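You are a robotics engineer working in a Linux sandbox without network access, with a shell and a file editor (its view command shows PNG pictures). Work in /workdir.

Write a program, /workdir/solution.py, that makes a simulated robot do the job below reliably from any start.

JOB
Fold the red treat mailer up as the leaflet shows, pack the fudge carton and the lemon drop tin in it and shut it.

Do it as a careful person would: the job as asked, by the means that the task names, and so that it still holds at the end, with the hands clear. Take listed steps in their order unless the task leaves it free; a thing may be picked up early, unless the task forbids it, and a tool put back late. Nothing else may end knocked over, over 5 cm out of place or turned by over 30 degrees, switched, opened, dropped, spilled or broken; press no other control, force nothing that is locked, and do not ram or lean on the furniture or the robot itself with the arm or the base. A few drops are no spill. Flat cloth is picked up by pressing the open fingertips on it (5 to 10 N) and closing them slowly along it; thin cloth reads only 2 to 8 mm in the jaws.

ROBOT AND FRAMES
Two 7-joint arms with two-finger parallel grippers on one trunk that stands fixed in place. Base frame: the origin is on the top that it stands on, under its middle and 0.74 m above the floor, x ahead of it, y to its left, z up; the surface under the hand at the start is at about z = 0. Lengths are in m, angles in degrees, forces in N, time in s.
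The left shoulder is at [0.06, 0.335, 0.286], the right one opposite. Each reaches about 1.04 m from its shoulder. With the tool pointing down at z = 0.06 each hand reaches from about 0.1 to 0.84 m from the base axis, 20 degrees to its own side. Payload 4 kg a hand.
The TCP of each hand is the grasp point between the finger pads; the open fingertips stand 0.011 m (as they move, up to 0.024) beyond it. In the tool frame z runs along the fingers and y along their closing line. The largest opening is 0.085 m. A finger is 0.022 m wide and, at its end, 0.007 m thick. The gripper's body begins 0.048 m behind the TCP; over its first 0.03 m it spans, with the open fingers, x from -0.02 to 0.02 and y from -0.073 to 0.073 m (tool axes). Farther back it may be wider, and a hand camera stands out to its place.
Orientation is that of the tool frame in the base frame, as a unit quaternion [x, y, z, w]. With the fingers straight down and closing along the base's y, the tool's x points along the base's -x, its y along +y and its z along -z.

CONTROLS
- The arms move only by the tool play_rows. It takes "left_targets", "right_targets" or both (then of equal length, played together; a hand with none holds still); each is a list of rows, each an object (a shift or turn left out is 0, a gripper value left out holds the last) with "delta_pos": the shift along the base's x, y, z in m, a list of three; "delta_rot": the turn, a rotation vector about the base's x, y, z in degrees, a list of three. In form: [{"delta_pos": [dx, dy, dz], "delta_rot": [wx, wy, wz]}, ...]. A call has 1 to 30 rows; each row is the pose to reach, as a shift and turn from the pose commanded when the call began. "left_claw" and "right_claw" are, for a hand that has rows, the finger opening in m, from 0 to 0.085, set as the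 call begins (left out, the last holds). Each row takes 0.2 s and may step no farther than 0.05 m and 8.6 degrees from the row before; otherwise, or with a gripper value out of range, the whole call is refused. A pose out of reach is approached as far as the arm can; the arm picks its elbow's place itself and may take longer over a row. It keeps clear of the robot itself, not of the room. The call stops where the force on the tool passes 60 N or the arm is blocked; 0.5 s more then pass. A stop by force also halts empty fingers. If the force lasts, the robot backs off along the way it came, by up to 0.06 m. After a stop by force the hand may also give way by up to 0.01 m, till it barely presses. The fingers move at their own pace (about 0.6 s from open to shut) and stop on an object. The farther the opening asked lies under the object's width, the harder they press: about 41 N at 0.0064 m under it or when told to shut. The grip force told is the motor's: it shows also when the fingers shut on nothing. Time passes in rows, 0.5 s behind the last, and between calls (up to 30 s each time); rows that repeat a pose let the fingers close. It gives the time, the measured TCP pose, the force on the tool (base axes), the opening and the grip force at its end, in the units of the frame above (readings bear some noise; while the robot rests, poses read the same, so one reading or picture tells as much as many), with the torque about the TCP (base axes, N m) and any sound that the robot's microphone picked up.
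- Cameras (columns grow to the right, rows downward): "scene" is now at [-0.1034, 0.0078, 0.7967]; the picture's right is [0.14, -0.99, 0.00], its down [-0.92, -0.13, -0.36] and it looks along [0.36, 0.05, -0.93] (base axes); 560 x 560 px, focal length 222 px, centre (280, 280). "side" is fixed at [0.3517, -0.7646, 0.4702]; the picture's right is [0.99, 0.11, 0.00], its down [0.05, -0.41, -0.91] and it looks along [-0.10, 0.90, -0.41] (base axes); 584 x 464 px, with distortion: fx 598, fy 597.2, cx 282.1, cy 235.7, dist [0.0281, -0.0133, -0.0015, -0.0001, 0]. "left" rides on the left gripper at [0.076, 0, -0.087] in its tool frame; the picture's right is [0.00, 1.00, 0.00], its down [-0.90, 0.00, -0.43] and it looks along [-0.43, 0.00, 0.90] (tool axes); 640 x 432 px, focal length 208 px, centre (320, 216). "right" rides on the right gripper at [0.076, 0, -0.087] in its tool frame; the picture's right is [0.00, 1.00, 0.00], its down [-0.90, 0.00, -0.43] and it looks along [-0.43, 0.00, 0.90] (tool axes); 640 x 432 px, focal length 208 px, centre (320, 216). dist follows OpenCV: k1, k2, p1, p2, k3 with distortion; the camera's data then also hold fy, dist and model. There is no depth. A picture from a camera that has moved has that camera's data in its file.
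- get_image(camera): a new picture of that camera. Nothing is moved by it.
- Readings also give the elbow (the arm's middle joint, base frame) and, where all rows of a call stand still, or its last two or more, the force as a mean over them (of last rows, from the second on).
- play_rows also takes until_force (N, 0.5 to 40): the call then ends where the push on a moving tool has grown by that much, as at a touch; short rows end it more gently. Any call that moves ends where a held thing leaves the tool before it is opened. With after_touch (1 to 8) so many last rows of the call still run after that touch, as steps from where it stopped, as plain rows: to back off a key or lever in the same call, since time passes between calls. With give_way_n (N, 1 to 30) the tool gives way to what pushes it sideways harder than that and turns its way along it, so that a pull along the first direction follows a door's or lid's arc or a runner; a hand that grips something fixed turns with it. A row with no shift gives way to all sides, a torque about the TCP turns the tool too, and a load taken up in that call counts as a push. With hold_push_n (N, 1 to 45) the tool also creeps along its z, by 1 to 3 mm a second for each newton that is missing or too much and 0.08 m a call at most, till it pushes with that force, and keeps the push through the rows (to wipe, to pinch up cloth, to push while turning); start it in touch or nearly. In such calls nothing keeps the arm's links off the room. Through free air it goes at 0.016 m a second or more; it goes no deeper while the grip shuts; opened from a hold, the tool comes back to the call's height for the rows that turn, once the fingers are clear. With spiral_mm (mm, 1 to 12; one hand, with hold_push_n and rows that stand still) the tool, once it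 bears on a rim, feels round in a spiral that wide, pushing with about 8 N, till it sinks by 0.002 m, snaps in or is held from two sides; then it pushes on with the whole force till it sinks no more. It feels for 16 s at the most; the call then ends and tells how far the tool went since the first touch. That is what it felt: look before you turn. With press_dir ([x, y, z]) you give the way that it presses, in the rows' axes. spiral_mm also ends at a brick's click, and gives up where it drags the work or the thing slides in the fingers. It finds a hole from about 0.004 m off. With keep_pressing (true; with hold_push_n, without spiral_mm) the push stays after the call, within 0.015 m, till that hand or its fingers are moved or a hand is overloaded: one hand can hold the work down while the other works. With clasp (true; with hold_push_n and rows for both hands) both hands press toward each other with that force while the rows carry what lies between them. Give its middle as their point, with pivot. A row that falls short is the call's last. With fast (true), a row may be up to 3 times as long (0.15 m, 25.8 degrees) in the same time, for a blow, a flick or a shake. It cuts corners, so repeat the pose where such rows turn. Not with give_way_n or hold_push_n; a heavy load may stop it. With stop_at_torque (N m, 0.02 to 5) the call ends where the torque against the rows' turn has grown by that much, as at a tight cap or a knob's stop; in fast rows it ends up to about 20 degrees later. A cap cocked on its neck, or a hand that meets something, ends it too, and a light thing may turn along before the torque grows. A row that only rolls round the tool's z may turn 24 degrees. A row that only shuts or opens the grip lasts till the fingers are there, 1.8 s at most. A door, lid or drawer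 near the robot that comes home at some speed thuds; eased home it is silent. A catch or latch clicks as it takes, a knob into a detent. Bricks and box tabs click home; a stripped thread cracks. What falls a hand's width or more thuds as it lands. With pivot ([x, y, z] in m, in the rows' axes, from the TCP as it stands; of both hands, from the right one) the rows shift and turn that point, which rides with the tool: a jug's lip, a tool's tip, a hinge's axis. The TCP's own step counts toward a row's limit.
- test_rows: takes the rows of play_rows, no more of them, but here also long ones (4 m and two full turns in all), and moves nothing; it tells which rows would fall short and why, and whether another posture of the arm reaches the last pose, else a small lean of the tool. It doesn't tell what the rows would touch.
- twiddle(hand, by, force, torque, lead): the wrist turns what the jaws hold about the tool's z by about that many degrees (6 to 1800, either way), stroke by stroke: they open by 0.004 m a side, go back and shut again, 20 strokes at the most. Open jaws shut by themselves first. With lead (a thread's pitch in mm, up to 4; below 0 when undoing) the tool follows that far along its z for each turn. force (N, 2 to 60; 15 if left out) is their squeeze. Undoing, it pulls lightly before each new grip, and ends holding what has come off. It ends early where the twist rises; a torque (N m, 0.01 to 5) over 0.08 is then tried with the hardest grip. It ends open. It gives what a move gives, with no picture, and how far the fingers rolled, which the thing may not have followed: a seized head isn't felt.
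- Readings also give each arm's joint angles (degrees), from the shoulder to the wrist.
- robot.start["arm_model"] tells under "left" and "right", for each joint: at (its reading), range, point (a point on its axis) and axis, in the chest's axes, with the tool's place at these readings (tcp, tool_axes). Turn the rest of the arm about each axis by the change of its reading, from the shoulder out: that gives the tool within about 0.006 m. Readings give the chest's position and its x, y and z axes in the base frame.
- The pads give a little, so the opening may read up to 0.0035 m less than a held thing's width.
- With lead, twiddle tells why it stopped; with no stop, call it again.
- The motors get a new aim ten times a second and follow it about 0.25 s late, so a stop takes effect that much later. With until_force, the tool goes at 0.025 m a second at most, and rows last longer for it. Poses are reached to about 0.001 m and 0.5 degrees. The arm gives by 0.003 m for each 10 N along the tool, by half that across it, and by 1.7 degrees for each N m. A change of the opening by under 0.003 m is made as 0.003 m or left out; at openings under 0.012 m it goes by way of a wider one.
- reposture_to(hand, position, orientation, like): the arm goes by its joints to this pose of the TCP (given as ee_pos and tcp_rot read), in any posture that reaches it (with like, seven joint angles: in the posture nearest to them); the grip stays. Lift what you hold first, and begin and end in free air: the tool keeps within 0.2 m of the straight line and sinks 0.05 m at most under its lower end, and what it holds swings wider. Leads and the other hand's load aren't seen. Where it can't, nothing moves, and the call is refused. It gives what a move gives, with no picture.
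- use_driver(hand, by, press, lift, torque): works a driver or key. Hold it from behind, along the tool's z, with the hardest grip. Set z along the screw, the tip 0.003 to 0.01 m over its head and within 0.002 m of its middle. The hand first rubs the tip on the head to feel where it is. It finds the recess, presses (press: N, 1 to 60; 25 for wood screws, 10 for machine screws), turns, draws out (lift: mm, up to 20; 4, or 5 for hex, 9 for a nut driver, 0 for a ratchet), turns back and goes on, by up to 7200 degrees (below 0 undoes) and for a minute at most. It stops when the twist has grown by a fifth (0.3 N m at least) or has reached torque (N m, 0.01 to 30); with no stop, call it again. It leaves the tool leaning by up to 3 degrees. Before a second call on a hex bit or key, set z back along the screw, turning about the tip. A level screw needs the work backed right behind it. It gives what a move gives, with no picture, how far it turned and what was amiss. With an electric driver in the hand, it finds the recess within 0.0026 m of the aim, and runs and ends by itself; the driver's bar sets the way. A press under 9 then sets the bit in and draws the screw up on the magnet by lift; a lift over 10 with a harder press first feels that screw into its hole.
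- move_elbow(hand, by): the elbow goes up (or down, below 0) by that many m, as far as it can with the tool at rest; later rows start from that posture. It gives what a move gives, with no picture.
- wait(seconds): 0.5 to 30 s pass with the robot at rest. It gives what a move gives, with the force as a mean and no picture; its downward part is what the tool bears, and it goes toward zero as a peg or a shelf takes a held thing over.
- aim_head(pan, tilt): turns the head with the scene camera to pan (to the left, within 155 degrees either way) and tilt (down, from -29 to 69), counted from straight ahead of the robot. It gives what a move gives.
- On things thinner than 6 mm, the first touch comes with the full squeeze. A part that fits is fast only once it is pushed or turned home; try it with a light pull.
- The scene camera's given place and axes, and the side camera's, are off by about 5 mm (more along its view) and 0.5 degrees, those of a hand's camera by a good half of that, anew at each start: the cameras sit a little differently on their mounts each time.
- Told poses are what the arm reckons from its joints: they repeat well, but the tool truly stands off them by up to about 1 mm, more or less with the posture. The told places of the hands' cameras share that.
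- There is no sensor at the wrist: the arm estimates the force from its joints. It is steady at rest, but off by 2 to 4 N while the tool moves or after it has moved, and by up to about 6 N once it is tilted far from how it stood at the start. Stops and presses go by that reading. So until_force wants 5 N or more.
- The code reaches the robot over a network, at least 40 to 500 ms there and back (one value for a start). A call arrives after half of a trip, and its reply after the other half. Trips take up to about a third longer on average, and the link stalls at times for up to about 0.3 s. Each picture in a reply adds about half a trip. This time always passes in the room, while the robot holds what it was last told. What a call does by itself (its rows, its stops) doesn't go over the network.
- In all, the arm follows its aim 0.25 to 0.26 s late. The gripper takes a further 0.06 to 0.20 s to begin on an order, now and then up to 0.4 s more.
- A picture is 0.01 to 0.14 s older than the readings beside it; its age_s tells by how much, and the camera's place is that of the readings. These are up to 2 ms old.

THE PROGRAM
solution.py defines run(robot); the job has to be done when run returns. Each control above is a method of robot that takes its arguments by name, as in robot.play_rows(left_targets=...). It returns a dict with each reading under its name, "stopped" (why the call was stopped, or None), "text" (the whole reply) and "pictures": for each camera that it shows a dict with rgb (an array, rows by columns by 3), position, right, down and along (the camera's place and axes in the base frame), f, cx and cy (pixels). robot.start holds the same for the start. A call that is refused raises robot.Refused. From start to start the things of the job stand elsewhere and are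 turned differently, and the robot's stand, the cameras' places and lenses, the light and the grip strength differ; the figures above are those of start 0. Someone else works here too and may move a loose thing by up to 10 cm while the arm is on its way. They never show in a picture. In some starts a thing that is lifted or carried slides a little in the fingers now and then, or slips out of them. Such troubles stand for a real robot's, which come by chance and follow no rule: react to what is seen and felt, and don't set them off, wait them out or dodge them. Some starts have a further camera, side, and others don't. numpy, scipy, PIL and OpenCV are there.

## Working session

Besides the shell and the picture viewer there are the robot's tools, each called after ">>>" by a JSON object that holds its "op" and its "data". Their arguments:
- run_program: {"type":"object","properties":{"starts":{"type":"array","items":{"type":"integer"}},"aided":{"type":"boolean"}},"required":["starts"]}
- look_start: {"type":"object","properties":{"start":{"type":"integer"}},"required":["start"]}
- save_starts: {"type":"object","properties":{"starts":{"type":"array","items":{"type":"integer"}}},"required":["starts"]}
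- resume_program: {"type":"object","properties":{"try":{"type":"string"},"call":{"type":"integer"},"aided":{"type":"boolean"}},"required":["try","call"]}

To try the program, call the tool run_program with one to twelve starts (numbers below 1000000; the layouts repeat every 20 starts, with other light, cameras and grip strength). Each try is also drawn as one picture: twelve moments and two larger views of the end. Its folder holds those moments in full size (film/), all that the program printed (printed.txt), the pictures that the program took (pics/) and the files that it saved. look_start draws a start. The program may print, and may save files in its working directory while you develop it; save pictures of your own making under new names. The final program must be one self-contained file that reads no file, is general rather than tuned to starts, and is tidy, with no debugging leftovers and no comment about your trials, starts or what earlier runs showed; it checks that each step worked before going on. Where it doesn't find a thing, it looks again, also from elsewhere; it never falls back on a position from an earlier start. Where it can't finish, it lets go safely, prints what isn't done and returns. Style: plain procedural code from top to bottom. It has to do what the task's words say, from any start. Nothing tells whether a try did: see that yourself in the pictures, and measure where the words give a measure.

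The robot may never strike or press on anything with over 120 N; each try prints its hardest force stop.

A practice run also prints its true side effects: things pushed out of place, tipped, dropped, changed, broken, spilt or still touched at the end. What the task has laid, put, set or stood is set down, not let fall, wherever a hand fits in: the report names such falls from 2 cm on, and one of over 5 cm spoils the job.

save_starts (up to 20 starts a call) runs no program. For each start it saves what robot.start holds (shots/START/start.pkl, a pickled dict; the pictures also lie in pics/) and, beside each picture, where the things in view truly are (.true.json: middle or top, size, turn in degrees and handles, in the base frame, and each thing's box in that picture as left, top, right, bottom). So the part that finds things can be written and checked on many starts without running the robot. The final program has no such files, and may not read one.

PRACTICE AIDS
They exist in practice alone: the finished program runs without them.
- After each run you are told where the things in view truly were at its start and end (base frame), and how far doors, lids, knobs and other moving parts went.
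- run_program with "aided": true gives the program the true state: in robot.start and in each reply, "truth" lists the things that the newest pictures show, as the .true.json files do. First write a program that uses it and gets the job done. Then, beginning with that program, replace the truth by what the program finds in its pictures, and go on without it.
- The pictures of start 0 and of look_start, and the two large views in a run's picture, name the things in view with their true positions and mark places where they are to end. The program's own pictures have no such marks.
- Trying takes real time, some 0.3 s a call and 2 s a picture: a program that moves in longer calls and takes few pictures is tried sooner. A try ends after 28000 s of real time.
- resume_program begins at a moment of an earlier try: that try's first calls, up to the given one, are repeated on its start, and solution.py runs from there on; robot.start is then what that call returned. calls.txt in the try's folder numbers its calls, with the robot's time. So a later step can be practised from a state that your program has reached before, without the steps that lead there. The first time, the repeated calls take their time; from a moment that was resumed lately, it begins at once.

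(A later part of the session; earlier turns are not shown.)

```bash
cd /workdir && cp solution.py final_v9.py && sed -n 1156,1208p solution.py
```

```text
def roll_side(side):
    """Roll the inner wall over the ears and pinch it to the outer wall; gives how thick the whole wall then is."""
    hand = hand_at(side)
    fly({hand: [side_pose(side, 165, 80, 42, 4, 85), side_pose(side, 155, 32, 48, 4, 85)]}, jaws={hand: 85})
    go(hand, [side_pose(side, x, z, 48, 4, 85) for x, z in ((124, 21), (114, 28), (105, 32), (95, 34))], 70.0)
    for jaws in (77, 69, 61, 54, 48, 42, 36, 30):
        lean, aside = np.interp(jaws, [12, 42, 50], [0, 38, 48]), np.interp(jaws, [12, 50], [22, 4])
        go(hand, [side_pose(side, 95.5, 34, lean, aside, jaws)], 60.0, jaws=jaws)

    # The tab has to ride over the floor, which takes a pinch low down.
    go(hand, [side_pose(side, 95.5, 28, 9, 20, 30), side_pose(side, 95.5, 20, 0, 22, 30)], 40.0)
    for jaws in (24, 18, 12):
        go(hand, [side_pose(side, 95.5, 20, 0, 22, jaws)], 60.0, jaws=jaws)
    for attempt in range(4):
        set_jaws(hand, 0)
        if opening(hand) < 10.5:
            break
        set_jaws(hand, opening(hand) + 5)
    go(hand, [side_pose(side, 94, 12, 0, 22, 9)], 20.0)
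    thickness = opening(hand)
    go(hand, [side_pose(side, 94.5, 17, 0, 22, 9)], 30.0, jaws=20)
    return thickness


def draw_tab_down(side, jaws):
    """In a light pinch the pads slide down the outer wall and take the inner one along, its tab into the slot."""
    hand = hand_at(side)
    go(hand, [side_pose(side, 94.5, 27, 0, 22, 9)], 40.0)
    set_jaws(hand, jaws, 0.8)
    go(hand, [side_pose(side, 94.5, 11, 0, 22, 9)], 20.0, until_force=40)
    set_jaws(hand, 20)


def close_side(side):
    """Roll that side's wall and press it home from above, until its tab clicks into the floor."""
    hand, mark, clicks = hand_at(side), MARKS[side], state["clicks"]
    for attempt in range(4):
        rolled = 8 < roll_side(side) < 10.5
        for jaws in (8.0, 6.5)[:attempt + 1]:
            if rolled and state["clicks"] == clicks:
                draw_tab_down(side, jaws)
        fly({hand: [side_pose(side, 90, 76, 0, 22)]}, 100.0)
        if rolled:
            set_jaws(hand, 0, 0.2)
            press(hand, side_pose(side, 89, 66, 0, 22), 28)
        fly({hand: [side_pose(side, 89, 80, 0, 22)]})
        state["folds"].update({"outer" + mark: 90, "top" + mark: 94, "inner" + mark: 86})
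        if state["clicks"] > clicks:
            return
        fly({hand: [side_pose(side, 150, 118, 18, 10)]})
        locate()
    raise GiveUp("the tab of a side wall does not click home")
```

>>> {"op": "run_program", "data": {"starts": [2045,1832,2305,2322,2348,2369,2391,2412,2435,2456,2479,2493]}}

```text
start 2045: the program ran to its end; ended at 782 s after 427 calls; force stops 0; side effects: none; picture: runs/104_start2045/film.png
truly, at the start (base frame, m): red treat mailer middle [0.249, 0.139, 0.002], turned -96.0 degrees; fudge carton middle [0.251, -0.114, 0.009], turned -162.0 degrees; red treat mailer inside top [0.253, 0.138, 0.003], turned -96.0 degrees; lemon drop tin middle [0.362, -0.204, 0.009], turned 10.0 degrees; red treat mailer left lid wing middle [0.418, 0.225, 0.002], turned to 0.0 degrees (shut 90.0, open 0.0); mailer leaflet middle [0.699, 0.212, 0.133], turned -91.0 degrees; red treat mailer tuck flap middle [0.482, 0.115, 0.002], turned to -0.0 degrees (shut 90.0, open 0.0); red treat mailer left back ear middle [0.339, 0.243, 0.002], turned to 0.0 degrees (shut 90.0, open 0.0); red treat mailer lid middle [0.407, 0.123, 0.002], turned to -0.0 degrees (shut 90.0, open 0.0); red treat mailer back wall middle [0.329, 0.131, 0.002], turned to -0.0 degrees (shut 90.0, open 0.0); red treat mailer left outer wall middle [0.261, 0.261, 0.002], turned to -0.0 degrees (shut 90.0, open 0.0); red treat mailer left wall top middle [0.264, 0.293, 0.002], turned to -0.0 degrees (shut 90.0, open 0.0); red treat mailer left inner wall middle [0.268, 0.324, 0.002], turned to -0.0 degrees (shut 90.0, open 0.0); red treat mailer right lid wing middle [0.397, 0.02, 0.002], turned to 0.0 degrees (shut 90.0, open 0.0); red treat mailer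 right back ear middle [0.316, 0.019, 0.002], turned to 0.0 degrees (shut 90.0, open 0.0); red treat mailer right inner wall middle [0.23, -0.046, 0.002], turned to -0.0 degrees (shut 90.0, open 0.0)
truly, at the end (base frame, m): red treat mailer middle [0.395, -0.015, 0.002], turned -180.0 degrees; fudge carton middle [0.424, -0.03, 0.012], turned -177.0 degrees; red treat mailer inside top [0.395, -0.019, 0.003], turned -180.0 degrees; lemon drop tin middle [0.343, -0.01, 0.012], turned -10.0 degrees; red treat mailer right wall top middle [0.304, -0.015, 0.059], turned to 91.0 degrees (shut 90.0, open 0.0); red treat mailer back wall middle [0.395, -0.066, 0.031], turned to 91.2 degrees (shut 90.0, open 0.0); red treat mailer lid middle [0.395, -0.015, 0.057], turned to 91.5 degrees (shut 90.0, open 0.0); red treat mailer right back ear middle [0.304, -0.043, 0.029], turned to 89.4 degrees (shut 90.0, open 0.0); red treat mailer right lid wing middle [0.312, -0.016, 0.036], turned to 89.6 degrees (shut 90.0, open 0.0); red treat mailer front wall middle [0.395, 0.037, 0.03], turned to 89.3 degrees (shut 90.0, open 0.0); red treat mailer tuck flap middle [0.395, 0.034, 0.029], turned to 88.1 degrees (shut 90.0, open 0.0); red treat mailer right inner wall middle [0.308, -0.015, 0.031], turned to 88.2 degrees (shut 90.0, open 0.0); red treat mailer right front ear middle [0.304, 0.015, 0.029], turned to 89.4 degrees (shut 90.0, open 0.0); red treat mailer right outer wall middle [0.301, -0.015, 0.031], turned to 89.5 degrees (shut 90.0, open 0.0); red treat mailer left wall top middle [0.485, -0.015, 0.059], turned to 91.2 degrees (shut 90.0, open 0.0); red treat mailer left back ear middle [0.485, -0.043, 0.029], turned to 89.4 degrees (shut 90.0, open 0.0)
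truly, parts that move: red treat mailer left lid wing turns from 90 (shut) to 0 (open) degrees: 0 at the start, 0 to 154.9 on the way, 88.9 at the end; red treat mailer tuck flap turns from 90 (shut) to 0 (open) degrees: -0 at the start, -1.8 to 116.1 on the way, 88.1 at the end; red treat mailer left back ear turns from 90 (shut) to 0 (open) degrees: 0 at the start, -9.2 to 147.1 on the way, 89.4 at the end; red treat mailer lid turns from 90 (shut) to 0 (open) degrees: -0 at the start, -22.4 to 91.5 on the way, 91.5 at the end; red treat mailer back wall turns from 90 (shut) to 0 (open) degrees: -0 at the start, -0 to 140.6 on the way, 91.2 at the end; red treat mailer left outer wall turns from 90 (shut) to 0 (open) degrees: -0 at the start, -0 to 90.5 on the way, 89.5 at the end; red treat mailer left wall top turns from 90 (shut) to 0 (open) degrees: -0 at the start, -0 to 99 on the way, 91.2 at the end; red treat mailer left inner wall turns from 90 (shut) to 0 (open) degrees: -0 at the start, -0 to 110.6 on the way, 88.1 at the end
The mailer is folded, packed and shut.

start 1832: the program ran to its end; ended at 637 s after 405 calls; force stops 0; side effects: none; picture: runs/104_start1832/film.png
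truly, at the start (base frame, m): red treat mailer middle [0.291, 0.125, 0.002], turned -27.0 degrees; fudge carton middle [0.349, -0.066, 0.009], turned 177.0 degrees; red treat mailer inside top [0.293, 0.128, 0.003], turned -27.0 degrees; lemon drop tin middle [0.251, -0.192, 0.009], turned -142.0 degrees; mailer leaflet middle [0.663, 0.154, 0.133], turned -94.0 degrees; red treat mailer right lid wing middle [0.455, 0.221, 0.002], turned to 0.0 degrees (shut 90.0, open 0.0); red treat mailer right back ear middle [0.427, 0.145, 0.002], turned to 0.0 degrees (shut 90.0, open 0.0); red treat mailer lid middle [0.363, 0.267, 0.002], turned to -0.0 degrees (shut 90.0, open 0.0); red treat mailer tuck flap middle [0.396, 0.334, 0.002], turned to -0.0 degrees (shut 90.0, open 0.0); red treat mailer right wall top middle [0.429, 0.055, 0.002], turned to -0.0 degrees (shut 90.0, open 0.0); red treat mailer back wall middle [0.327, 0.197, 0.002], turned to -0.0 degrees (shut 90.0, open 0.0); red treat mailer right outer wall middle [0.4, 0.07, 0.002], turned to -0.0 degrees (shut 90.0, open 0.0); red treat mailer right inner wall middle [0.457, 0.041, 0.002], turned to -0.0 degrees (shut 90.0, open 0.0); red treat mailer left lid wing middle [0.271, 0.314, 0.002], turned to 0.0 degrees (shut 90.0, open 0.0); red treat mailer right front ear middle [0.356, 0.004, 0.002], turned to -0.0 degrees (shut 90.0, open 0.0); red treat mailer left back ear middle [0.226, 0.246, 0.002], turned to 0.0 degrees (shut 90.0, open 0.0)
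truly, at the end (base frame, m): red treat mailer middle [0.394, -0.016, 0.002], turned -180.0 degrees; fudge carton middle [0.423, -0.032, 0.012], turned 180.0 degrees; red treat mailer inside top [0.394, -0.02, 0.003], turned -180.0 degrees; lemon drop tin middle [0.342, -0.012, 0.012], turned -177.0 degrees; red treat mailer right wall top middle [0.304, -0.016, 0.059], turned to 91.9 degrees (shut 90.0, open 0.0); red treat mailer back wall middle [0.394, -0.067, 0.031], turned to 91.2 degrees (shut 90.0, open 0.0); red treat mailer lid middle [0.394, -0.016, 0.057], turned to 91.5 degrees (shut 90.0, open 0.0); red treat mailer right back ear middle [0.304, -0.044, 0.029], turned to 89.4 degrees (shut 90.0, open 0.0); red treat mailer right lid wing middle [0.312, -0.017, 0.036], turned to 88.9 degrees (shut 90.0, open 0.0); red treat mailer front wall middle [0.394, 0.036, 0.03], turned to 89.2 degrees (shut 90.0, open 0.0); red treat mailer tuck flap middle [0.394, 0.033, 0.029], turned to 88.1 degrees (shut 90.0, open 0.0); red treat mailer right inner wall middle [0.308, -0.016, 0.031], turned to 87.4 degrees (shut 90.0, open 0.0); red treat mailer right outer wall middle [0.301, -0.016, 0.031], turned to 89.5 degrees (shut 90.0, open 0.0); red treat mailer right front ear middle [0.304, 0.013, 0.029], turned to 89.4 degrees (shut 90.0, open 0.0); red treat mailer left wall top middle [0.485, -0.016, 0.059], turned to 92.1 degrees (shut 90.0, open 0.0); red treat mailer left back ear middle [0.484, -0.044, 0.029], turned to 89.5 degrees (shut 90.0, open 0.0)
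truly, parts that move: red treat mailer right lid wing turns from 90 (shut) to 0 (open) degrees: 0 at the start, -0.7 to 156.1 on the way, 88.9 at the end; red treat mailer right back ear turns from 90 (shut) to 0 (open) degrees: 0 at the start, -9.2 to 146.7 on the way, 89.4 at the end; red treat mailer lid turns from 90 (shut) to 0 (open) degrees: -0 at the start, -18.1 to 91.5 on the way, 91.5 at the end; red treat mailer tuck flap turns from 90 (shut) to 0 (open) degrees: -0 at the start, -3.3 to 116.7 on the way, 88.1 at the end; red treat mailer right wall top turns from 90 (shut) to 0 (open) degrees: -0 at the start, -1.1 to 98.9 on the way, 91.9 at the end; red treat mailer back wall turns from 90 (shut) to 0 (open) degrees: -0 at the start, -0 to 140.6 on the way, 91.2 at the end; red treat mailer right outer wall turns from 90 (shut) to 0 (open) degrees: -0 at the start, -0.3 to 90.4 on the way, 89.5 at the end; red treat mailer right inner wall turns from 90 (shut) to 0 (open) degrees: -0 at the start, -0 to 99.2 on the way, 87.4 at the end
The mailer is folded, packed and shut.

start 2305: the program ran to its end; ended at 725 s after 400 calls; force stops 0; side effects: none; picture: runs/104_start2305/film.png
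truly, at the start (base frame, m): red treat mailer middle [0.249, 0.139, 0.002], turned -96.0 degrees; fudge carton middle [0.251, -0.114, 0.009], turned -162.0 degrees; red treat mailer inside top [0.253, 0.138, 0.003], turned -96.0 degrees; lemon drop tin middle [0.362, -0.204, 0.009], turned 10.0 degrees; red treat mailer left lid wing middle [0.418, 0.225, 0.002], turned to 0.0 degrees (shut 90.0, open 0.0); red treat mailer right lid wing middle [0.397, 0.02, 0.002], turned to 0.0 degrees (shut 90.0, open 0.0); red treat mailer left back ear middle [0.339, 0.243, 0.002], turned to 0.0 degrees (shut 90.0, open 0.0); red treat mailer lid middle [0.407, 0.123, 0.002], turned to -0.0 degrees (shut 90.0, open 0.0); red treat mailer back wall middle [0.329, 0.131, 0.002], turned to -0.0 degrees (shut 90.0, open 0.0); red treat mailer right back ear middle [0.316, 0.019, 0.002], turned to 0.0 degrees (shut 90.0, open 0.0); red treat mailer left outer wall middle [0.261, 0.261, 0.002], turned to -0.0 degrees (shut 90.0, open 0.0); red treat mailer tuck flap middle [0.482, 0.115, 0.002], turned to -0.0 degrees (shut 90.0, open 0.0); red treat mailer left wall top middle [0.264, 0.293, 0.002], turned to -0.0 degrees (shut 90.0, open 0.0); red treat mailer left inner wall middle [0.268, 0.324, 0.002], turned to -0.0 degrees (shut 90.0, open 0.0); red treat mailer right inner wall middle [0.23, -0.047, 0.002], turned to -0.0 degrees (shut 90.0, open 0.0); red treat mailer right wall top middle [0.233, -0.015, 0.002], turned to -0.0 degrees (shut 90.0, open 0.0)
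truly, at the end (base frame, m): red treat mailer middle [0.395, -0.016, 0.002], turned -179.0 degrees; fudge carton middle [0.424, -0.027, 0.012], turned -180.0 degrees; red treat mailer inside top [0.395, -0.02, 0.003], turned -179.0 degrees; lemon drop tin middle [0.346, -0.009, 0.012], turned -10.0 degrees; red treat mailer right wall top middle [0.305, -0.017, 0.059], turned to 91.9 degrees (shut 90.0, open 0.0); red treat mailer back wall middle [0.396, -0.067, 0.031], turned to 91.2 degrees (shut 90.0, open 0.0); red treat mailer lid middle [0.395, -0.016, 0.057], turned to 91.5 degrees (shut 90.0, open 0.0); red treat mailer right back ear middle [0.305, -0.045, 0.029], turned to 89.5 degrees (shut 90.0, open 0.0); red treat mailer right lid wing middle [0.313, -0.018, 0.036], turned to 89.4 degrees (shut 90.0, open 0.0); red treat mailer front wall middle [0.394, 0.036, 0.03], turned to 89.3 degrees (shut 90.0, open 0.0); red treat mailer tuck flap middle [0.394, 0.033, 0.029], turned to 88.1 degrees (shut 90.0, open 0.0); red treat mailer right inner wall middle [0.309, -0.017, 0.031], turned to 87.4 degrees (shut 90.0, open 0.0); red treat mailer right outer wall middle [0.301, -0.017, 0.031], turned to 89.5 degrees (shut 90.0, open 0.0); red treat mailer right front ear middle [0.305, 0.013, 0.029], turned to 89.4 degrees (shut 90.0, open 0.0); red treat mailer left wall top middle [0.485, -0.014, 0.059], turned to 92.5 degrees (shut 90.0, open 0.0); red treat mailer left back ear middle [0.486, -0.043, 0.029], turned to 89.5 degrees (shut 90.0, open 0.0)
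truly, parts that move: red treat mailer left lid wing turns from 90 (shut) to 0 (open) degrees: 0 at the start, 0 to 151.6 on the way, 88.9 at the end; red treat mailer right lid wing turns from 90 (shut) to 0 (open) degrees: 0 at the start, -0.7 to 157.8 on the way, 89.4 at the end; red treat mailer left back ear turns from 90 (shut) to 0 (open) degrees: 0 at the start, -10.3 to 146.2 on the way, 89.5 at the end; red treat mailer lid turns from 90 (shut) to 0 (open) degrees: -0 at the start, -20.2 to 91.5 on the way, 91.5 at the end; red treat mailer back wall turns from 90 (shut) to 0 (open) degrees: -0 at the start, -0 to 141.1 on the way, 91.2 at the end; red treat mailer right back ear turns from 90 (shut) to 0 (open) degrees: 0 at the start, -10.3 to 148.4 on the way, 89.5 at the end; red treat mailer left outer wall turns from 90 (shut) to 0 (open) degrees: -0 at the start, -0 to 90.5 on the way, 89.5 at the end; red treat mailer tuck flap turns from 90 (shut) to 0 (open) degrees: -0 at the start, -0.4 to 116.4 on the way, 88.1 at the end
The mailer is folded, packed and shut.

start 2322: the program ran to its end; ended at 793 s after 398 calls; force stops 0; side effects: none; picture: runs/104_start2322/film.png
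truly, at the start (base frame, m): red treat mailer middle [0.272, -0.136, 0.002], turned 63.0 degrees; fudge carton middle [0.098, 0.208, 0.009], turned 16.0 degrees; red treat mailer inside top [0.269, -0.134, 0.003], turned 63.0 degrees; lemon drop tin middle [0.201, 0.141, 0.009], turned -149.0 degrees; red treat mailer front wall middle [0.343, -0.173, 0.002], turned to 0.0 degrees (shut 90.0, open 0.0); red treat mailer right front ear middle [0.394, -0.073, 0.002], turned to -0.0 degrees (shut 90.0, open 0.0); red treat mailer left front ear middle [0.291, -0.272, 0.002], turned to -0.0 degrees (shut 90.0, open 0.0); red treat mailer right outer wall middle [0.329, -0.027, 0.002], turned to -0.0 degrees (shut 90.0, open 0.0); red treat mailer right wall top middle [0.344, 0.001, 0.002], turned to -0.0 degrees (shut 90.0, open 0.0); red treat mailer right inner wall middle [0.358, 0.029, 0.002], turned to -0.0 degrees (shut 90.0, open 0.0); red treat mailer left outer wall middle [0.216, -0.245, 0.002], turned to -0.0 degrees (shut 90.0, open 0.0); red treat mailer left wall top middle [0.201, -0.274, 0.002], turned to -0.0 degrees (shut 90.0, open 0.0); shredded paper tuft middle [0.372, 0.566, 0.243], turned 120.0 degrees; red treat mailer right back ear middle [0.254, 0.0, 0.002], turned to 0.0 degrees (shut 90.0, open 0.0); red treat mailer back wall middle [0.201, -0.099, 0.002], turned to -0.0 degrees (shut 90.0, open 0.0); red treat mailer left inner wall middle [0.186, -0.301, 0.002], turned to -0.0 degrees (shut 90.0, open 0.0)
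truly, at the end (base frame, m): red treat mailer middle [0.395, 0.012, 0.002], turned 1.0 degrees; fudge carton middle [0.423, 0.027, 0.012], turned -1.0 degrees; red treat mailer inside top [0.395, 0.016, 0.003], turned 1.0 degrees; lemon drop tin middle [0.346, 0.006, 0.012], turned -96.0 degrees; red treat mailer left wall top middle [0.304, 0.011, 0.06], turned to 90.0 degrees (shut 90.0, open 0.0); red treat mailer back wall middle [0.394, 0.063, 0.031], turned to 91.2 degrees (shut 90.0, open 0.0); red treat mailer lid middle [0.395, 0.013, 0.057], turned to 91.5 degrees (shut 90.0, open 0.0); red treat mailer left back ear middle [0.304, 0.039, 0.029], turned to 89.4 degrees (shut 90.0, open 0.0); red treat mailer front wall middle [0.395, -0.04, 0.03], turned to 89.2 degrees (shut 90.0, open 0.0); red treat mailer left lid wing middle [0.312, 0.012, 0.036], turned to 88.9 degrees (shut 90.0, open 0.0); red treat mailer tuck flap middle [0.395, -0.037, 0.029], turned to 88.1 degrees (shut 90.0, open 0.0); red treat mailer left front ear middle [0.305, -0.019, 0.029], turned to 89.4 degrees (shut 90.0, open 0.0); red treat mailer left inner wall middle [0.308, 0.011, 0.031], turned to 89.3 degrees (shut 90.0, open 0.0); red treat mailer left outer wall middle [0.301, 0.011, 0.031], turned to 89.5 degrees (shut 90.0, open 0.0); red treat mailer right wall top middle [0.485, 0.014, 0.06], turned to 90.1 degrees (shut 90.0, open 0.0); red treat mailer right back ear middle [0.484, 0.042, 0.029], turned to 89.4 degrees (shut 90.0, open 0.0)
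truly, parts that move: red treat mailer front wall turns from 90 (shut) to 0 (open) degrees: 0 at the start, 0 to 147.8 on the way, 89.2 at the end; red treat mailer right front ear turns from 90 (shut) to 0 (open) degrees: -0 at the start, -31.9 to 162 on the way, 89.4 at the end; red treat mailer left front ear turns from 90 (shut) to 0 (open) degrees: -0 at the start, -31.9 to 161.9 on the way, 89.4 at the end; red treat mailer right outer wall turns from 90 (shut) to 0 (open) degrees: -0 at the start, -0.3 to 90.5 on the way, 89.5 at the end; red treat mailer right wall top turns from 90 (shut) to 0 (open) degrees: -0 at the start, -0.9 to 98.8 on the way, 90.1 at the end; red treat mailer right inner wall turns from 90 (shut) to 0 (open) degrees: -0 at the start, -0 to 109.3 on the way, 89.2 at the end; red treat mailer left outer wall turns from 90 (shut) to 0 (open) degrees: -0 at the start, -0 to 90.5 on the way, 89.5 at the end; red treat mailer left wall top turns from 90 (shut) to 0 (open) degrees: -0 at the start, -0 to 99.2 on the way, 90 at the end
The mailer is folded, packed and shut.

start 2348: the program ran to its end; ended at 697 s after 402 calls; force stops 0; side effects: none; picture: runs/104_start2348/film.png
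truly, at the start (base frame, m): red treat mailer middle [0.256, 0.175, 0.002], turned -113.0 degrees; fudge carton middle [0.435, -0.175, 0.009], turned 79.0 degrees; red treat mailer inside top [0.26, 0.174, 0.003], turned -113.0 degrees; lemon drop tin middle [0.137, -0.165, 0.009], turned -24.0 degrees; red treat mailer left lid wing middle [0.443, 0.207, 0.002], turned to 0.0 degrees (shut 90.0, open 0.0); red treat mailer left back ear middle [0.373, 0.248, 0.002], turned to 0.0 degrees (shut 90.0, open 0.0); mailer leaflet middle [0.674, 0.091, 0.133], turned -93.0 degrees; red treat mailer lid middle [0.403, 0.113, 0.002], turned to -0.0 degrees (shut 90.0, open 0.0); red treat mailer right lid wing middle [0.362, 0.018, 0.002], turned to 0.0 degrees (shut 90.0, open 0.0); red treat mailer left wall top middle [0.317, 0.318, 0.002], turned to -0.0 degrees (shut 90.0, open 0.0); red treat mailer left inner wall middle [0.329, 0.347, 0.002], turned to -0.0 degrees (shut 90.0, open 0.0); red treat mailer tuck flap middle [0.472, 0.083, 0.002], turned to -0.0 degrees (shut 90.0, open 0.0); red treat mailer left outer wall middle [0.304, 0.288, 0.002], turned to -0.0 degrees (shut 90.0, open 0.0); red treat mailer back wall middle [0.33, 0.144, 0.002], turned to -0.0 degrees (shut 90.0, open 0.0); red treat mailer right back ear middle [0.285, 0.041, 0.002], turned to 0.0 degrees (shut 90.0, open 0.0); red treat mailer left front ear middle [0.227, 0.31, 0.002], turned to -0.0 degrees (shut 90.0, open 0.0)
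truly, at the end (base frame, m): red treat mailer middle [0.394, -0.014, 0.002], turned -179.0 degrees; fudge carton middle [0.422, -0.026, 0.012], turned 0.0 degrees; red treat mailer inside top [0.394, -0.018, 0.003], turned -179.0 degrees; lemon drop tin middle [0.343, -0.012, 0.012], turned -84.0 degrees; red treat mailer right wall top middle [0.303, -0.016, 0.059], turned to 91.1 degrees (shut 90.0, open 0.0); red treat mailer back wall middle [0.394, -0.065, 0.031], turned to 91.2 degrees (shut 90.0, open 0.0); red treat mailer lid middle [0.394, -0.015, 0.057], turned to 91.5 degrees (shut 90.0, open 0.0); red treat mailer right back ear middle [0.304, -0.044, 0.029], turned to 89.4 degrees (shut 90.0, open 0.0); red treat mailer right lid wing middle [0.312, -0.017, 0.036], turned to 90.4 degrees (shut 90.0, open 0.0); red treat mailer front wall middle [0.393, 0.037, 0.03], turned to 89.3 degrees (shut 90.0, open 0.0); red treat mailer tuck flap middle [0.393, 0.034, 0.029], turned to 88.1 degrees (shut 90.0, open 0.0); red treat mailer right inner wall middle [0.307, -0.016, 0.031], turned to 88.2 degrees (shut 90.0, open 0.0); red treat mailer right outer wall middle [0.3, -0.016, 0.031], turned to 89.5 degrees (shut 90.0, open 0.0); red treat mailer right front ear middle [0.303, 0.013, 0.029], turned to 89.4 degrees (shut 90.0, open 0.0); red treat mailer left wall top middle [0.484, -0.013, 0.059], turned to 92.7 degrees (shut 90.0, open 0.0); red treat mailer left back ear middle [0.484, -0.042, 0.029], turned to 89.5 degrees (shut 90.0, open 0.0)
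truly, parts that move: red treat mailer left lid wing turns from 90 (shut) to 0 (open) degrees: 0 at the start, 0 to 152.3 on the way, 88.9 at the end; red treat mailer left back ear turns from 90 (shut) to 0 (open) degrees: 0 at the start, -10.9 to 146.5 on the way, 89.5 at the end; red treat mailer lid turns from 90 (shut) to 0 (open) degrees: -0 at the start, -19.2 to 91.5 on the way, 91.5 at the end; red treat mailer right lid wing turns from 90 (shut) to 0 (open) degrees: 0 at the start, -0.8 to 159.9 on the way, 90.4 at the end; red treat mailer left wall top turns from 90 (shut) to 0 (open) degrees: -0 at the start, -0 to 98.4 on the way, 92.7 at the end; red treat mailer left inner wall turns from 90 (shut) to 0 (open) degrees: -0 at the start, -0 to 101.3 on the way, 86.6 at the end; red treat mailer tuck flap turns from 90 (shut) to 0 (open) degrees: -0 at the start, -0.9 to 118.2 on the way, 88.1 at the end; red treat mailer left outer wall turns from 90 (shut) to 0 (open) degrees: -0 at the start, -0 to 90.5 on the way, 89.5 at the end
The mailer is folded, packed and shut.

start 2369: the program ran to its end; ended at 638 s after 398 calls; force stops 0; side effects: none; picture: runs/104_start2369/film.png
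truly, at the start (base frame, m): red treat mailer middle [0.198, 0.223, 0.002], turned -93.0 degrees; fudge carton middle [0.365, -0.12, 0.009], turned -76.0 degrees; red treat mailer inside top [0.202, 0.223, 0.003], turned -93.0 degrees; lemon drop tin middle [0.425, -0.264, 0.009], turned 50.0 degrees; red treat mailer left lid wing middle [0.363, 0.318, 0.002], turned to 0.0 degrees (shut 90.0, open 0.0); red treat mailer tuck flap middle [0.432, 0.212, 0.002], turned to -0.0 degrees (shut 90.0, open 0.0); mailer leaflet middle [0.677, 0.15, 0.133], turned -96.0 degrees; red treat mailer lid middle [0.357, 0.216, 0.002], turned to -0.0 degrees (shut 90.0, open 0.0); red treat mailer right lid wing middle [0.353, 0.113, 0.002], turned to 0.0 degrees (shut 90.0, open 0.0); red treat mailer left back ear middle [0.282, 0.332, 0.002], turned to 0.0 degrees (shut 90.0, open 0.0); red treat mailer right back ear middle [0.271, 0.107, 0.002], turned to 0.0 degrees (shut 90.0, open 0.0); red treat mailer back wall middle [0.279, 0.219, 0.002], turned to -0.0 degrees (shut 90.0, open 0.0); red treat mailer right inner wall middle [0.189, 0.037, 0.002], turned to -0.0 degrees (shut 90.0, open 0.0); red treat mailer right wall top middle [0.19, 0.069, 0.002], turned to -0.0 degrees (shut 90.0, open 0.0); red treat mailer left wall top middle [0.205, 0.378, 0.002], turned to -0.0 degrees (shut 90.0, open 0.0); red treat mailer left outer wall middle [0.204, 0.346, 0.002], turned to -0.0 degrees (shut 90.0, open 0.0)
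truly, at the end (base frame, m): red treat mailer middle [0.396, -0.015, 0.002], turned -179.0 degrees; fudge carton middle [0.421, -0.027, 0.012], turned 1.0 degrees; red treat mailer inside top [0.396, -0.019, 0.003], turned -179.0 degrees; lemon drop tin middle [0.347, -0.013, 0.012], turned 43.0 degrees; red treat mailer right wall top middle [0.306, -0.017, 0.06], turned to 90.1 degrees (shut 90.0, open 0.0); red treat mailer lid middle [0.396, -0.015, 0.057], turned to 91.5 degrees (shut 90.0, open 0.0); red treat mailer back wall middle [0.397, -0.066, 0.031], turned to 91.2 degrees (shut 90.0, open 0.0); red treat mailer right back ear middle [0.306, -0.045, 0.029], turned to 89.4 degrees (shut 90.0, open 0.0); red treat mailer right lid wing middle [0.313, -0.018, 0.036], turned to 88.9 degrees (shut 90.0, open 0.0); red treat mailer front wall middle [0.395, 0.037, 0.03], turned to 89.2 degrees (shut 90.0, open 0.0); red treat mailer right inner wall middle [0.309, -0.017, 0.031], turned to 89.2 degrees (shut 90.0, open 0.0); red treat mailer tuck flap middle [0.395, 0.034, 0.029], turned to 88.1 degrees (shut 90.0, open 0.0); red treat mailer right outer wall middle [0.302, -0.017, 0.031], turned to 89.5 degrees (shut 90.0, open 0.0); red treat mailer left wall top middle [0.486, -0.013, 0.06], turned to 90.1 degrees (shut 90.0, open 0.0); red treat mailer left back ear middle [0.487, -0.041, 0.029], turned to 89.4 degrees (shut 90.0, open 0.0); red treat mailer left lid wing middle [0.478, -0.014, 0.036], turned to 88.9 degrees (shut 90.0, open 0.0)
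truly, parts that move: red treat mailer left lid wing turns from 90 (shut) to 0 (open) degrees: 0 at the start, 0 to 154.7 on the way, 88.9 at the end; red treat mailer tuck flap turns from 90 (shut) to 0 (open) degrees: -0 at the start, -0.6 to 118.2 on the way, 88.1 at the end; red treat mailer lid turns from 90 (shut) to 0 (open) degrees: -0 at the start, -18.9 to 91.5 on the way, 91.5 at the end; red treat mailer right lid wing turns from 90 (shut) to 0 (open) degrees: 0 at the start, -1.1 to 154.9 on the way, 88.9 at the end; red treat mailer left back ear turns from 90 (shut) to 0 (open) degrees: 0 at the start, -8.6 to 147 on the way, 89.4 at the end; red treat mailer right back ear turns from 90 (shut) to 0 (open) degrees: 0 at the start, -8.6 to 147.8 on the way, 89.4 at the end; red treat mailer back wall turns from 90 (shut) to 0 (open) degrees: -0 at the start, -0 to 140.3 on the way, 91.2 at the end; red treat mailer right inner wall turns from 90 (shut) to 0 (open) degrees: -0 at the start, -0 to 110.1 on the way, 89.2 at the end
The mailer is folded, packed and shut.

start 2391: the program ran to its end; ended at 646 s after 418 calls; force stops 0; side effects: none; picture: runs/104_start2391/film.png
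truly, at the start (base frame, m): red treat mailer middle [0.297, 0.151, 0.002], turned -168.0 degrees; fudge carton middle [0.238, -0.227, 0.009], turned -161.0 degrees; red treat mailer inside top [0.298, 0.147, 0.003], turned -168.0 degrees; lemon drop tin middle [0.352, -0.206, 0.009], turned 160.0 degrees; red treat mailer left outer wall middle [0.417, 0.176, 0.002], turned to -0.0 degrees (shut 90.0, open 0.0); red treat mailer left wall top middle [0.449, 0.182, 0.002], turned to -0.0 degrees (shut 90.0, open 0.0); red treat mailer left back ear middle [0.423, 0.096, 0.002], turned to 0.0 degrees (shut 90.0, open 0.0); red treat mailer left inner wall middle [0.48, 0.188, 0.002], turned to -0.0 degrees (shut 90.0, open 0.0); red treat mailer left front ear middle [0.391, 0.251, 0.002], turned to -0.0 degrees (shut 90.0, open 0.0); mailer leaflet middle [0.67, -0.01, 0.133], turned -85.0 degrees; red treat mailer left lid wing middle [0.43, 0.015, 0.002], turned to 0.0 degrees (shut 90.0, open 0.0); red treat mailer back wall middle [0.313, 0.072, 0.002], turned to -0.0 degrees (shut 90.0, open 0.0); red treat mailer tuck flap middle [0.344, -0.079, 0.002], turned to -0.0 degrees (shut 90.0, open 0.0); red treat mailer front wall middle [0.281, 0.23, 0.002], turned to 0.0 degrees (shut 90.0, open 0.0); red treat mailer lid middle [0.329, -0.005, 0.002], turned to -0.0 degrees (shut 90.0, open 0.0); red treat mailer right back ear middle [0.203, 0.051, 0.002], turned to 0.0 degrees (shut 90.0, open 0.0)
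truly, at the end (base frame, m): red treat mailer middle [0.394, -0.014, 0.002], turned -179.0 degrees; fudge carton middle [0.421, -0.025, 0.012], turned -179.0 degrees; red treat mailer inside top [0.394, -0.018, 0.003], turned -179.0 degrees; lemon drop tin middle [0.345, -0.011, 0.012], turned 137.0 degrees; red treat mailer right wall top middle [0.304, -0.017, 0.06], turned to 90.8 degrees (shut 90.0, open 0.0); red treat mailer back wall middle [0.395, -0.065, 0.031], turned to 91.2 degrees (shut 90.0, open 0.0); red treat mailer lid middle [0.394, -0.015, 0.057], turned to 91.5 degrees (shut 90.0, open 0.0); red treat mailer right back ear middle [0.305, -0.045, 0.029], turned to 89.4 degrees (shut 90.0, open 0.0); red treat mailer right lid wing middle [0.312, -0.017, 0.036], turned to 89.1 degrees (shut 90.0, open 0.0); red treat mailer front wall middle [0.393, 0.037, 0.03], turned to 89.2 degrees (shut 90.0, open 0.0); red treat mailer tuck flap middle [0.393, 0.034, 0.029], turned to 88.1 degrees (shut 90.0, open 0.0); red treat mailer right inner wall middle [0.308, -0.016, 0.031], turned to 88.5 degrees (shut 90.0, open 0.0); red treat mailer right outer wall middle [0.301, -0.017, 0.031], turned to 89.5 degrees (shut 90.0, open 0.0); red treat mailer right front ear middle [0.303, 0.013, 0.029], turned to 89.4 degrees (shut 90.0, open 0.0); red treat mailer left wall top middle [0.484, -0.012, 0.059], turned to 92.0 degrees (shut 90.0, open 0.0); red treat mailer left back ear middle [0.485, -0.041, 0.029], turned to 89.5 degrees (shut 90.0, open 0.0)
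truly, parts that move: red treat mailer left outer wall turns from 90 (shut) to 0 (open) degrees: -0 at the start, -0 to 90.5 on the way, 89.5 at the end; red treat mailer left wall top turns from 90 (shut) to 0 (open) degrees: -0 at the start, -0 to 99.1 on the way, 92 at the end; red treat mailer left back ear turns from 90 (shut) to 0 (open) degrees: 0 at the start, -8.6 to 147 on the way, 89.5 at the end; red treat mailer left inner wall turns from 90 (shut) to 0 (open) degrees: -0 at the start, -0 to 99.1 on the way, 87.3 at the end; red treat mailer left front ear turns from 90 (shut) to 0 (open) degrees: -0 at the start, -27.9 to 162.4 on the way, 89.4 at the end; red treat mailer left lid wing turns from 90 (shut) to 0 (open) degrees: 0 at the start, 0 to 153.4 on the way, 88.9 at the end; red treat mailer back wall turns from 90 (shut) to 0 (open) degrees: -0 at the start, -0 to 140.3 on the way, 91.2 at the end; red treat mailer tuck flap turns from 90 (shut) to 0 (open) degrees: -0 at the start, -1.4 to 115.9 on the way, 88.1 at the end
The mailer is folded, packed and shut.

start 2412: the program ran to its end; ended at 609 s after 407 calls; force stops 0; side effects: none; picture: runs/104_start2412/film.png
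truly, at the start (base frame, m): red treat mailer middle [0.291, 0.125, 0.002], turned -27.0 degrees; fudge carton middle [0.349, -0.066, 0.009], turned 177.0 degrees; red treat mailer inside top [0.293, 0.128, 0.003], turned -27.0 degrees; lemon drop tin middle [0.251, -0.192, 0.009], turned -142.0 degrees; red treat mailer lid middle [0.363, 0.267, 0.002], turned to -0.0 degrees (shut 90.0, open 0.0); red treat mailer right lid wing middle [0.455, 0.221, 0.002], turned to 0.0 degrees (shut 90.0, open 0.0); red treat mailer back wall middle [0.327, 0.197, 0.002], turned to -0.0 degrees (shut 90.0, open 0.0); red treat mailer tuck flap middle [0.396, 0.334, 0.002], turned to -0.0 degrees (shut 90.0, open 0.0); red treat mailer right back ear middle [0.427, 0.145, 0.002], turned to 0.0 degrees (shut 90.0, open 0.0); red treat mailer right front ear middle [0.356, 0.004, 0.002], turned to -0.0 degrees (shut 90.0, open 0.0); red treat mailer right inner wall middle [0.457, 0.041, 0.002], turned to -0.0 degrees (shut 90.0, open 0.0); red treat mailer right wall top middle [0.429, 0.055, 0.002], turned to -0.0 degrees (shut 90.0, open 0.0); red treat mailer left lid wing middle [0.271, 0.314, 0.002], turned to 0.0 degrees (shut 90.0, open 0.0); red treat mailer right outer wall middle [0.4, 0.07, 0.002], turned to -0.0 degrees (shut 90.0, open 0.0); red treat mailer left back ear middle [0.226, 0.246, 0.002], turned to 0.0 degrees (shut 90.0, open 0.0); mailer leaflet middle [0.663, 0.154, 0.133], turned -94.0 degrees
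truly, at the end (base frame, m): red treat mailer middle [0.395, -0.012, 0.002], turned -180.0 degrees; fudge carton middle [0.422, -0.03, 0.012], turned 179.0 degrees; red treat mailer right wall top middle [0.304, -0.012, 0.059], turned to 91.5 degrees (shut 90.0, open 0.0); red treat mailer back wall middle [0.395, -0.063, 0.031], turned to 91.2 degrees (shut 90.0, open 0.0); red treat mailer lid middle [0.395, -0.012, 0.057], turned to 91.5 degrees (shut 90.0, open 0.0); red treat mailer right back ear middle [0.304, -0.041, 0.029], turned to 89.4 degrees (shut 90.0, open 0.0); red treat mailer right lid wing middle [0.312, -0.013, 0.036], turned to 89.8 degrees (shut 90.0, open 0.0); red treat mailer front wall middle [0.395, 0.04, 0.03], turned to 89.3 degrees (shut 90.0, open 0.0); red treat mailer tuck flap middle [0.395, 0.037, 0.029], turned to 88.1 degrees (shut 90.0, open 0.0); red treat mailer right front ear middle [0.304, 0.017, 0.029], turned to 89.4 degrees (shut 90.0, open 0.0); red treat mailer right inner wall middle [0.308, -0.012, 0.031], turned to 87.8 degrees (shut 90.0, open 0.0); red treat mailer right outer wall middle [0.301, -0.012, 0.031], turned to 89.5 degrees (shut 90.0, open 0.0); red treat mailer left wall top middle [0.485, -0.012, 0.059], turned to 92.0 degrees (shut 90.0, open 0.0); red treat mailer left back ear middle [0.485, -0.04, 0.029], turned to 89.4 degrees (shut 90.0, open 0.0); red treat mailer left lid wing middle [0.477, -0.013, 0.036], turned to 89.8 degrees (shut 90.0, open 0.0); red treat mailer left inner wall middle [0.481, -0.012, 0.031], turned to 87.2 degrees (shut 90.0, open 0.0)
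truly, parts that move: red treat mailer lid turns from 90 (shut) to 0 (open) degrees: -0 at the start, -17.4 to 91.5 on the way, 91.5 at the end; red treat mailer right lid wing turns from 90 (shut) to 0 (open) degrees: 0 at the start, -0.5 to 159.5 on the way, 89.8 at the end; red treat mailer back wall turns from 90 (shut) to 0 (open) degrees: -0 at the start, -0 to 139.3 on the way, 91.2 at the end; red treat mailer tuck flap turns from 90 (shut) to 0 (open) degrees: -0 at the start, -0.7 to 117.6 on the way, 88.1 at the end; red treat mailer right back ear turns from 90 (shut) to 0 (open) degrees: 0 at the start, -6.7 to 144 on the way, 89.4 at the end; red treat mailer right front ear turns from 90 (shut) to 0 (open) degrees: -0 at the start, -27.9 to 161.9 on the way, 89.4 at the end; red treat mailer right inner wall turns from 90 (shut) to 0 (open) degrees: -0 at the start, -0 to 108.7 on the way, 87.8 at the end; red treat mailer right wall top turns from 90 (shut) to 0 (open) degrees: -0 at the start, -1 to 98.7 on the way, 91.5 at the end
The mailer is folded, packed and shut.

start 2435: the program ran to its end; ended at 666 s after 401 calls; force stops 0; side effects: none; picture: runs/104_start2435/film.png
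truly, at the start (base frame, m): red treat mailer middle [0.331, 0.129, 0.002], turned -166.0 degrees; fudge carton middle [0.215, -0.122, 0.009], turned 36.0 degrees; red treat mailer inside top [0.332, 0.125, 0.003], turned -166.0 degrees; lemon drop tin middle [0.554, -0.109, 0.009], turned -11.0 degrees; red treat mailer left front ear middle [0.421, 0.232, 0.002], turned to -0.0 degrees (shut 90.0, open 0.0); red treat mailer left inner wall middle [0.512, 0.173, 0.002], turned to -0.0 degrees (shut 90.0, open 0.0); red treat mailer left wall top middle [0.482, 0.166, 0.002], turned to -0.0 degrees (shut 90.0, open 0.0); red treat mailer left outer wall middle [0.45, 0.158, 0.002], turned to -0.0 degrees (shut 90.0, open 0.0); mailer leaflet middle [0.699, 0.176, 0.133], turned -90.0 degrees; red treat mailer front wall middle [0.312, 0.207, 0.002], turned to 0.0 degrees (shut 90.0, open 0.0); red treat mailer left back ear middle [0.459, 0.079, 0.002], turned to 0.0 degrees (shut 90.0, open 0.0); red treat mailer tuck flap middle [0.387, -0.099, 0.002], turned to -0.0 degrees (shut 90.0, open 0.0); red treat mailer left lid wing middle [0.47, -0.002, 0.002], turned to 0.0 degrees (shut 90.0, open 0.0); red treat mailer lid middle [0.369, -0.026, 0.002], turned to -0.0 degrees (shut 90.0, open 0.0); red treat mailer back wall middle [0.351, 0.05, 0.002], turned to -0.0 degrees (shut 90.0, open 0.0); red treat mailer right lid wing middle [0.269, -0.051, 0.002], turned to 0.0 degrees (shut 90.0, open 0.0)
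truly, at the end (base frame, m): red treat mailer middle [0.393, -0.012, 0.002], turned 179.0 degrees; fudge carton middle [0.418, -0.027, 0.012], turned -3.0 degrees; red treat mailer inside top [0.393, -0.016, 0.003], turned 179.0 degrees; lemon drop tin middle [0.341, -0.014, 0.012], turned -35.0 degrees; red treat mailer right wall top middle [0.303, -0.011, 0.06], turned to 90.9 degrees (shut 90.0, open 0.0); red treat mailer back wall middle [0.393, -0.063, 0.031], turned to 91.2 degrees (shut 90.0, open 0.0); red treat mailer lid middle [0.393, -0.012, 0.057], turned to 91.5 degrees (shut 90.0, open 0.0); red treat mailer right back ear middle [0.303, -0.04, 0.029], turned to 89.4 degrees (shut 90.0, open 0.0); red treat mailer front wall middle [0.394, 0.04, 0.03], turned to 89.3 degrees (shut 90.0, open 0.0); red treat mailer right lid wing middle [0.311, -0.012, 0.036], turned to 89.4 degrees (shut 90.0, open 0.0); red treat mailer tuck flap middle [0.394, 0.037, 0.029], turned to 88.1 degrees (shut 90.0, open 0.0); red treat mailer right front ear middle [0.303, 0.018, 0.029], turned to 89.4 degrees (shut 90.0, open 0.0); red treat mailer right inner wall middle [0.307, -0.011, 0.031], turned to 88.4 degrees (shut 90.0, open 0.0); red treat mailer right outer wall middle [0.3, -0.011, 0.031], turned to 89.5 degrees (shut 90.0, open 0.0); red treat mailer left wall top middle [0.483, -0.013, 0.059], turned to 93.1 degrees (shut 90.0, open 0.0); red treat mailer left back ear middle [0.483, -0.041, 0.029], turned to 89.5 degrees (shut 90.0, open 0.0)
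truly, parts that move: red treat mailer left front ear turns from 90 (shut) to 0 (open) degrees: -0 at the start, -27.2 to 160.3 on the way, 89.4 at the end; red treat mailer left inner wall turns from 90 (shut) to 0 (open) degrees: -0 at the start, -0 to 109.7 on the way, 86.1 at the end; red treat mailer left wall top turns from 90 (shut) to 0 (open) degrees: -0 at the start, -0 to 98.9 on the way, 93.1 at the end; red treat mailer left outer wall turns from 90 (shut) to 0 (open) degrees: -0 at the start, -0 to 90.5 on the way, 89.5 at the end; red treat mailer front wall turns from 90 (shut) to 0 (open) degrees: 0 at the start, 0 to 146.1 on the way, 89.3 at the end; red treat mailer left back ear turns from 90 (shut) to 0 (open) degrees: 0 at the start, -9.1 to 147.4 on the way, 89.5 at the end; red treat mailer tuck flap turns from 90 (shut) to 0 (open) degrees: -0 at the start, -3 to 117.2 on the way, 88.1 at the end; red treat mailer left lid wing turns from 90 (shut) to 0 (open) degrees: 0 at the start, -0.2 to 157.8 on the way, 89.1 at the end
The mailer is folded, packed and shut.

start 2456: the program ran to its end; ended at 620 s after 400 calls; force stops 0; side effects: none; picture: runs/104_start2456/film.png
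truly, at the start (base frame, m): red treat mailer middle [0.237, -0.101, 0.002], turned -118.0 degrees; fudge carton middle [0.433, -0.335, 0.009], turned 150.0 degrees; red treat mailer inside top [0.241, -0.103, 0.003], turned -118.0 degrees; lemon drop tin middle [0.207, -0.329, 0.009], turned 12.0 degrees; mailer leaflet middle [0.627, -0.094, 0.133], turned -93.0 degrees; red treat mailer left lid wing middle [0.427, -0.086, 0.002], turned to 0.0 degrees (shut 90.0, open 0.0); red treat mailer tuck flap middle [0.444, -0.212, 0.002], turned to -0.0 degrees (shut 90.0, open 0.0); red treat mailer left back ear middle [0.36, -0.04, 0.002], turned to 0.0 degrees (shut 90.0, open 0.0); red treat mailer lid middle [0.378, -0.177, 0.002], turned to -0.0 degrees (shut 90.0, open 0.0); red treat mailer back wall middle [0.308, -0.139, 0.002], turned to -0.0 degrees (shut 90.0, open 0.0); red treat mailer left inner wall middle [0.326, 0.063, 0.002], turned to -0.0 degrees (shut 90.0, open 0.0); red treat mailer left wall top middle [0.311, 0.035, 0.002], turned to -0.0 degrees (shut 90.0, open 0.0); red treat mailer right lid wing middle [0.329, -0.268, 0.002], turned to 0.0 degrees (shut 90.0, open 0.0); red treat mailer left outer wall middle [0.296, 0.007, 0.002], turned to -0.0 degrees (shut 90.0, open 0.0); red treat mailer right back ear middle [0.254, -0.237, 0.002], turned to 0.0 degrees (shut 90.0, open 0.0)
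truly, at the end (base frame, m): red treat mailer middle [0.395, -0.012, 0.002], turned 180.0 degrees; fudge carton middle [0.422, -0.03, 0.012], turned 179.0 degrees; red treat mailer inside top [0.395, -0.016, 0.003], turned 180.0 degrees; lemon drop tin middle [0.344, -0.014, 0.012], turned 26.0 degrees; red treat mailer right wall top middle [0.305, -0.011, 0.06], turned to 90.7 degrees (shut 90.0, open 0.0); red treat mailer back wall middle [0.395, -0.063, 0.031], turned to 91.2 degrees (shut 90.0, open 0.0); red treat mailer lid middle [0.395, -0.013, 0.057], turned to 91.5 degrees (shut 90.0, open 0.0); red treat mailer right back ear middle [0.305, -0.04, 0.029], turned to 89.4 degrees (shut 90.0, open 0.0); red treat mailer right lid wing middle [0.313, -0.013, 0.036], turned to 88.9 degrees (shut 90.0, open 0.0); red treat mailer front wall middle [0.396, 0.04, 0.03], turned to 89.3 degrees (shut 90.0, open 0.0); red treat mailer tuck flap middle [0.396, 0.037, 0.029], turned to 88.1 degrees (shut 90.0, open 0.0); red treat mailer right front ear middle [0.305, 0.018, 0.029], turned to 89.4 degrees (shut 90.0, open 0.0); red treat mailer right inner wall middle [0.309, -0.011, 0.031], turned to 88.6 degrees (shut 90.0, open 0.0); red treat mailer right outer wall middle [0.302, -0.011, 0.031], turned to 89.5 degrees (shut 90.0, open 0.0); red treat mailer left wall top middle [0.486, -0.013, 0.06], turned to 90.8 degrees (shut 90.0, open 0.0); red treat mailer left back ear middle [0.485, -0.041, 0.029], turned to 89.4 degrees (shut 90.0, open 0.0)
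truly, parts that move: red treat mailer left lid wing turns from 90 (shut) to 0 (open) degrees: 0 at the start, -0.2 to 157.3 on the way, 88.9 at the end; red treat mailer tuck flap turns from 90 (shut) to 0 (open) degrees: -0 at the start, -3.5 to 117.3 on the way, 88.1 at the end; red treat mailer left back ear turns from 90 (shut) to 0 (open) degrees: 0 at the start, -7.5 to 146.8 on the way, 89.4 at the end; red treat mailer lid turns from 90 (shut) to 0 (open) degrees: -0 at the start, -17 to 91.5 on the way, 91.5 at the end; red treat mailer back wall turns from 90 (shut) to 0 (open) degrees: -0 at the start, -0 to 139.7 on the way, 91.2 at the end; red treat mailer left inner wall turns from 90 (shut) to 0 (open) degrees: -0 at the start, -0 to 99.4 on the way, 88.5 at the end; red treat mailer left wall top turns from 90 (shut) to 0 (open) degrees: -0 at the start, -0 to 99.1 on the way, 90.8 at the end; red treat mailer right lid wing turns from 90 (shut) to 0 (open) degrees: 0 at the start, -0.5 to 156 on the way, 88.9 at the end
The mailer is folded, packed and shut.

start 2479: the program ran to its end; ended at 692 s after 394 calls; force stops 0; side effects: none; picture: runs/104_start2479/film.png
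truly, at the start (base frame, m): red treat mailer middle [0.181, 0.139, 0.002], turned -87.0 degrees; fudge carton middle [0.376, -0.255, 0.009], turned -32.0 degrees; red treat mailer inside top [0.185, 0.139, 0.003], turned -87.0 degrees; lemon drop tin middle [0.5, 0.014, 0.009], turned -55.0 degrees; mailer leaflet middle [0.685, 0.237, 0.133], turned -93.0 degrees; red treat mailer tuck flap middle [0.415, 0.153, 0.002], turned to -0.0 degrees (shut 90.0, open 0.0); red treat mailer left lid wing middle [0.334, 0.251, 0.002], turned to 0.0 degrees (shut 90.0, open 0.0); red treat mailer lid middle [0.34, 0.148, 0.002], turned to -0.0 degrees (shut 90.0, open 0.0); red treat mailer right lid wing middle [0.346, 0.045, 0.002], turned to 0.0 degrees (shut 90.0, open 0.0); red treat mailer left back ear middle [0.253, 0.256, 0.002], turned to 0.0 degrees (shut 90.0, open 0.0); red treat mailer back wall middle [0.261, 0.144, 0.002], turned to -0.0 degrees (shut 90.0, open 0.0); red treat mailer right back ear middle [0.266, 0.031, 0.002], turned to 0.0 degrees (shut 90.0, open 0.0); red treat mailer right inner wall middle [0.192, -0.047, 0.002], turned to -0.0 degrees (shut 90.0, open 0.0); red treat mailer right wall top middle [0.19, -0.016, 0.002], turned to -0.0 degrees (shut 90.0, open 0.0); red treat mailer right outer wall middle [0.188, 0.017, 0.002], turned to -0.0 degrees (shut 90.0, open 0.0); red treat mailer left outer wall middle [0.174, 0.261, 0.002], turned to -0.0 degrees (shut 90.0, open 0.0)
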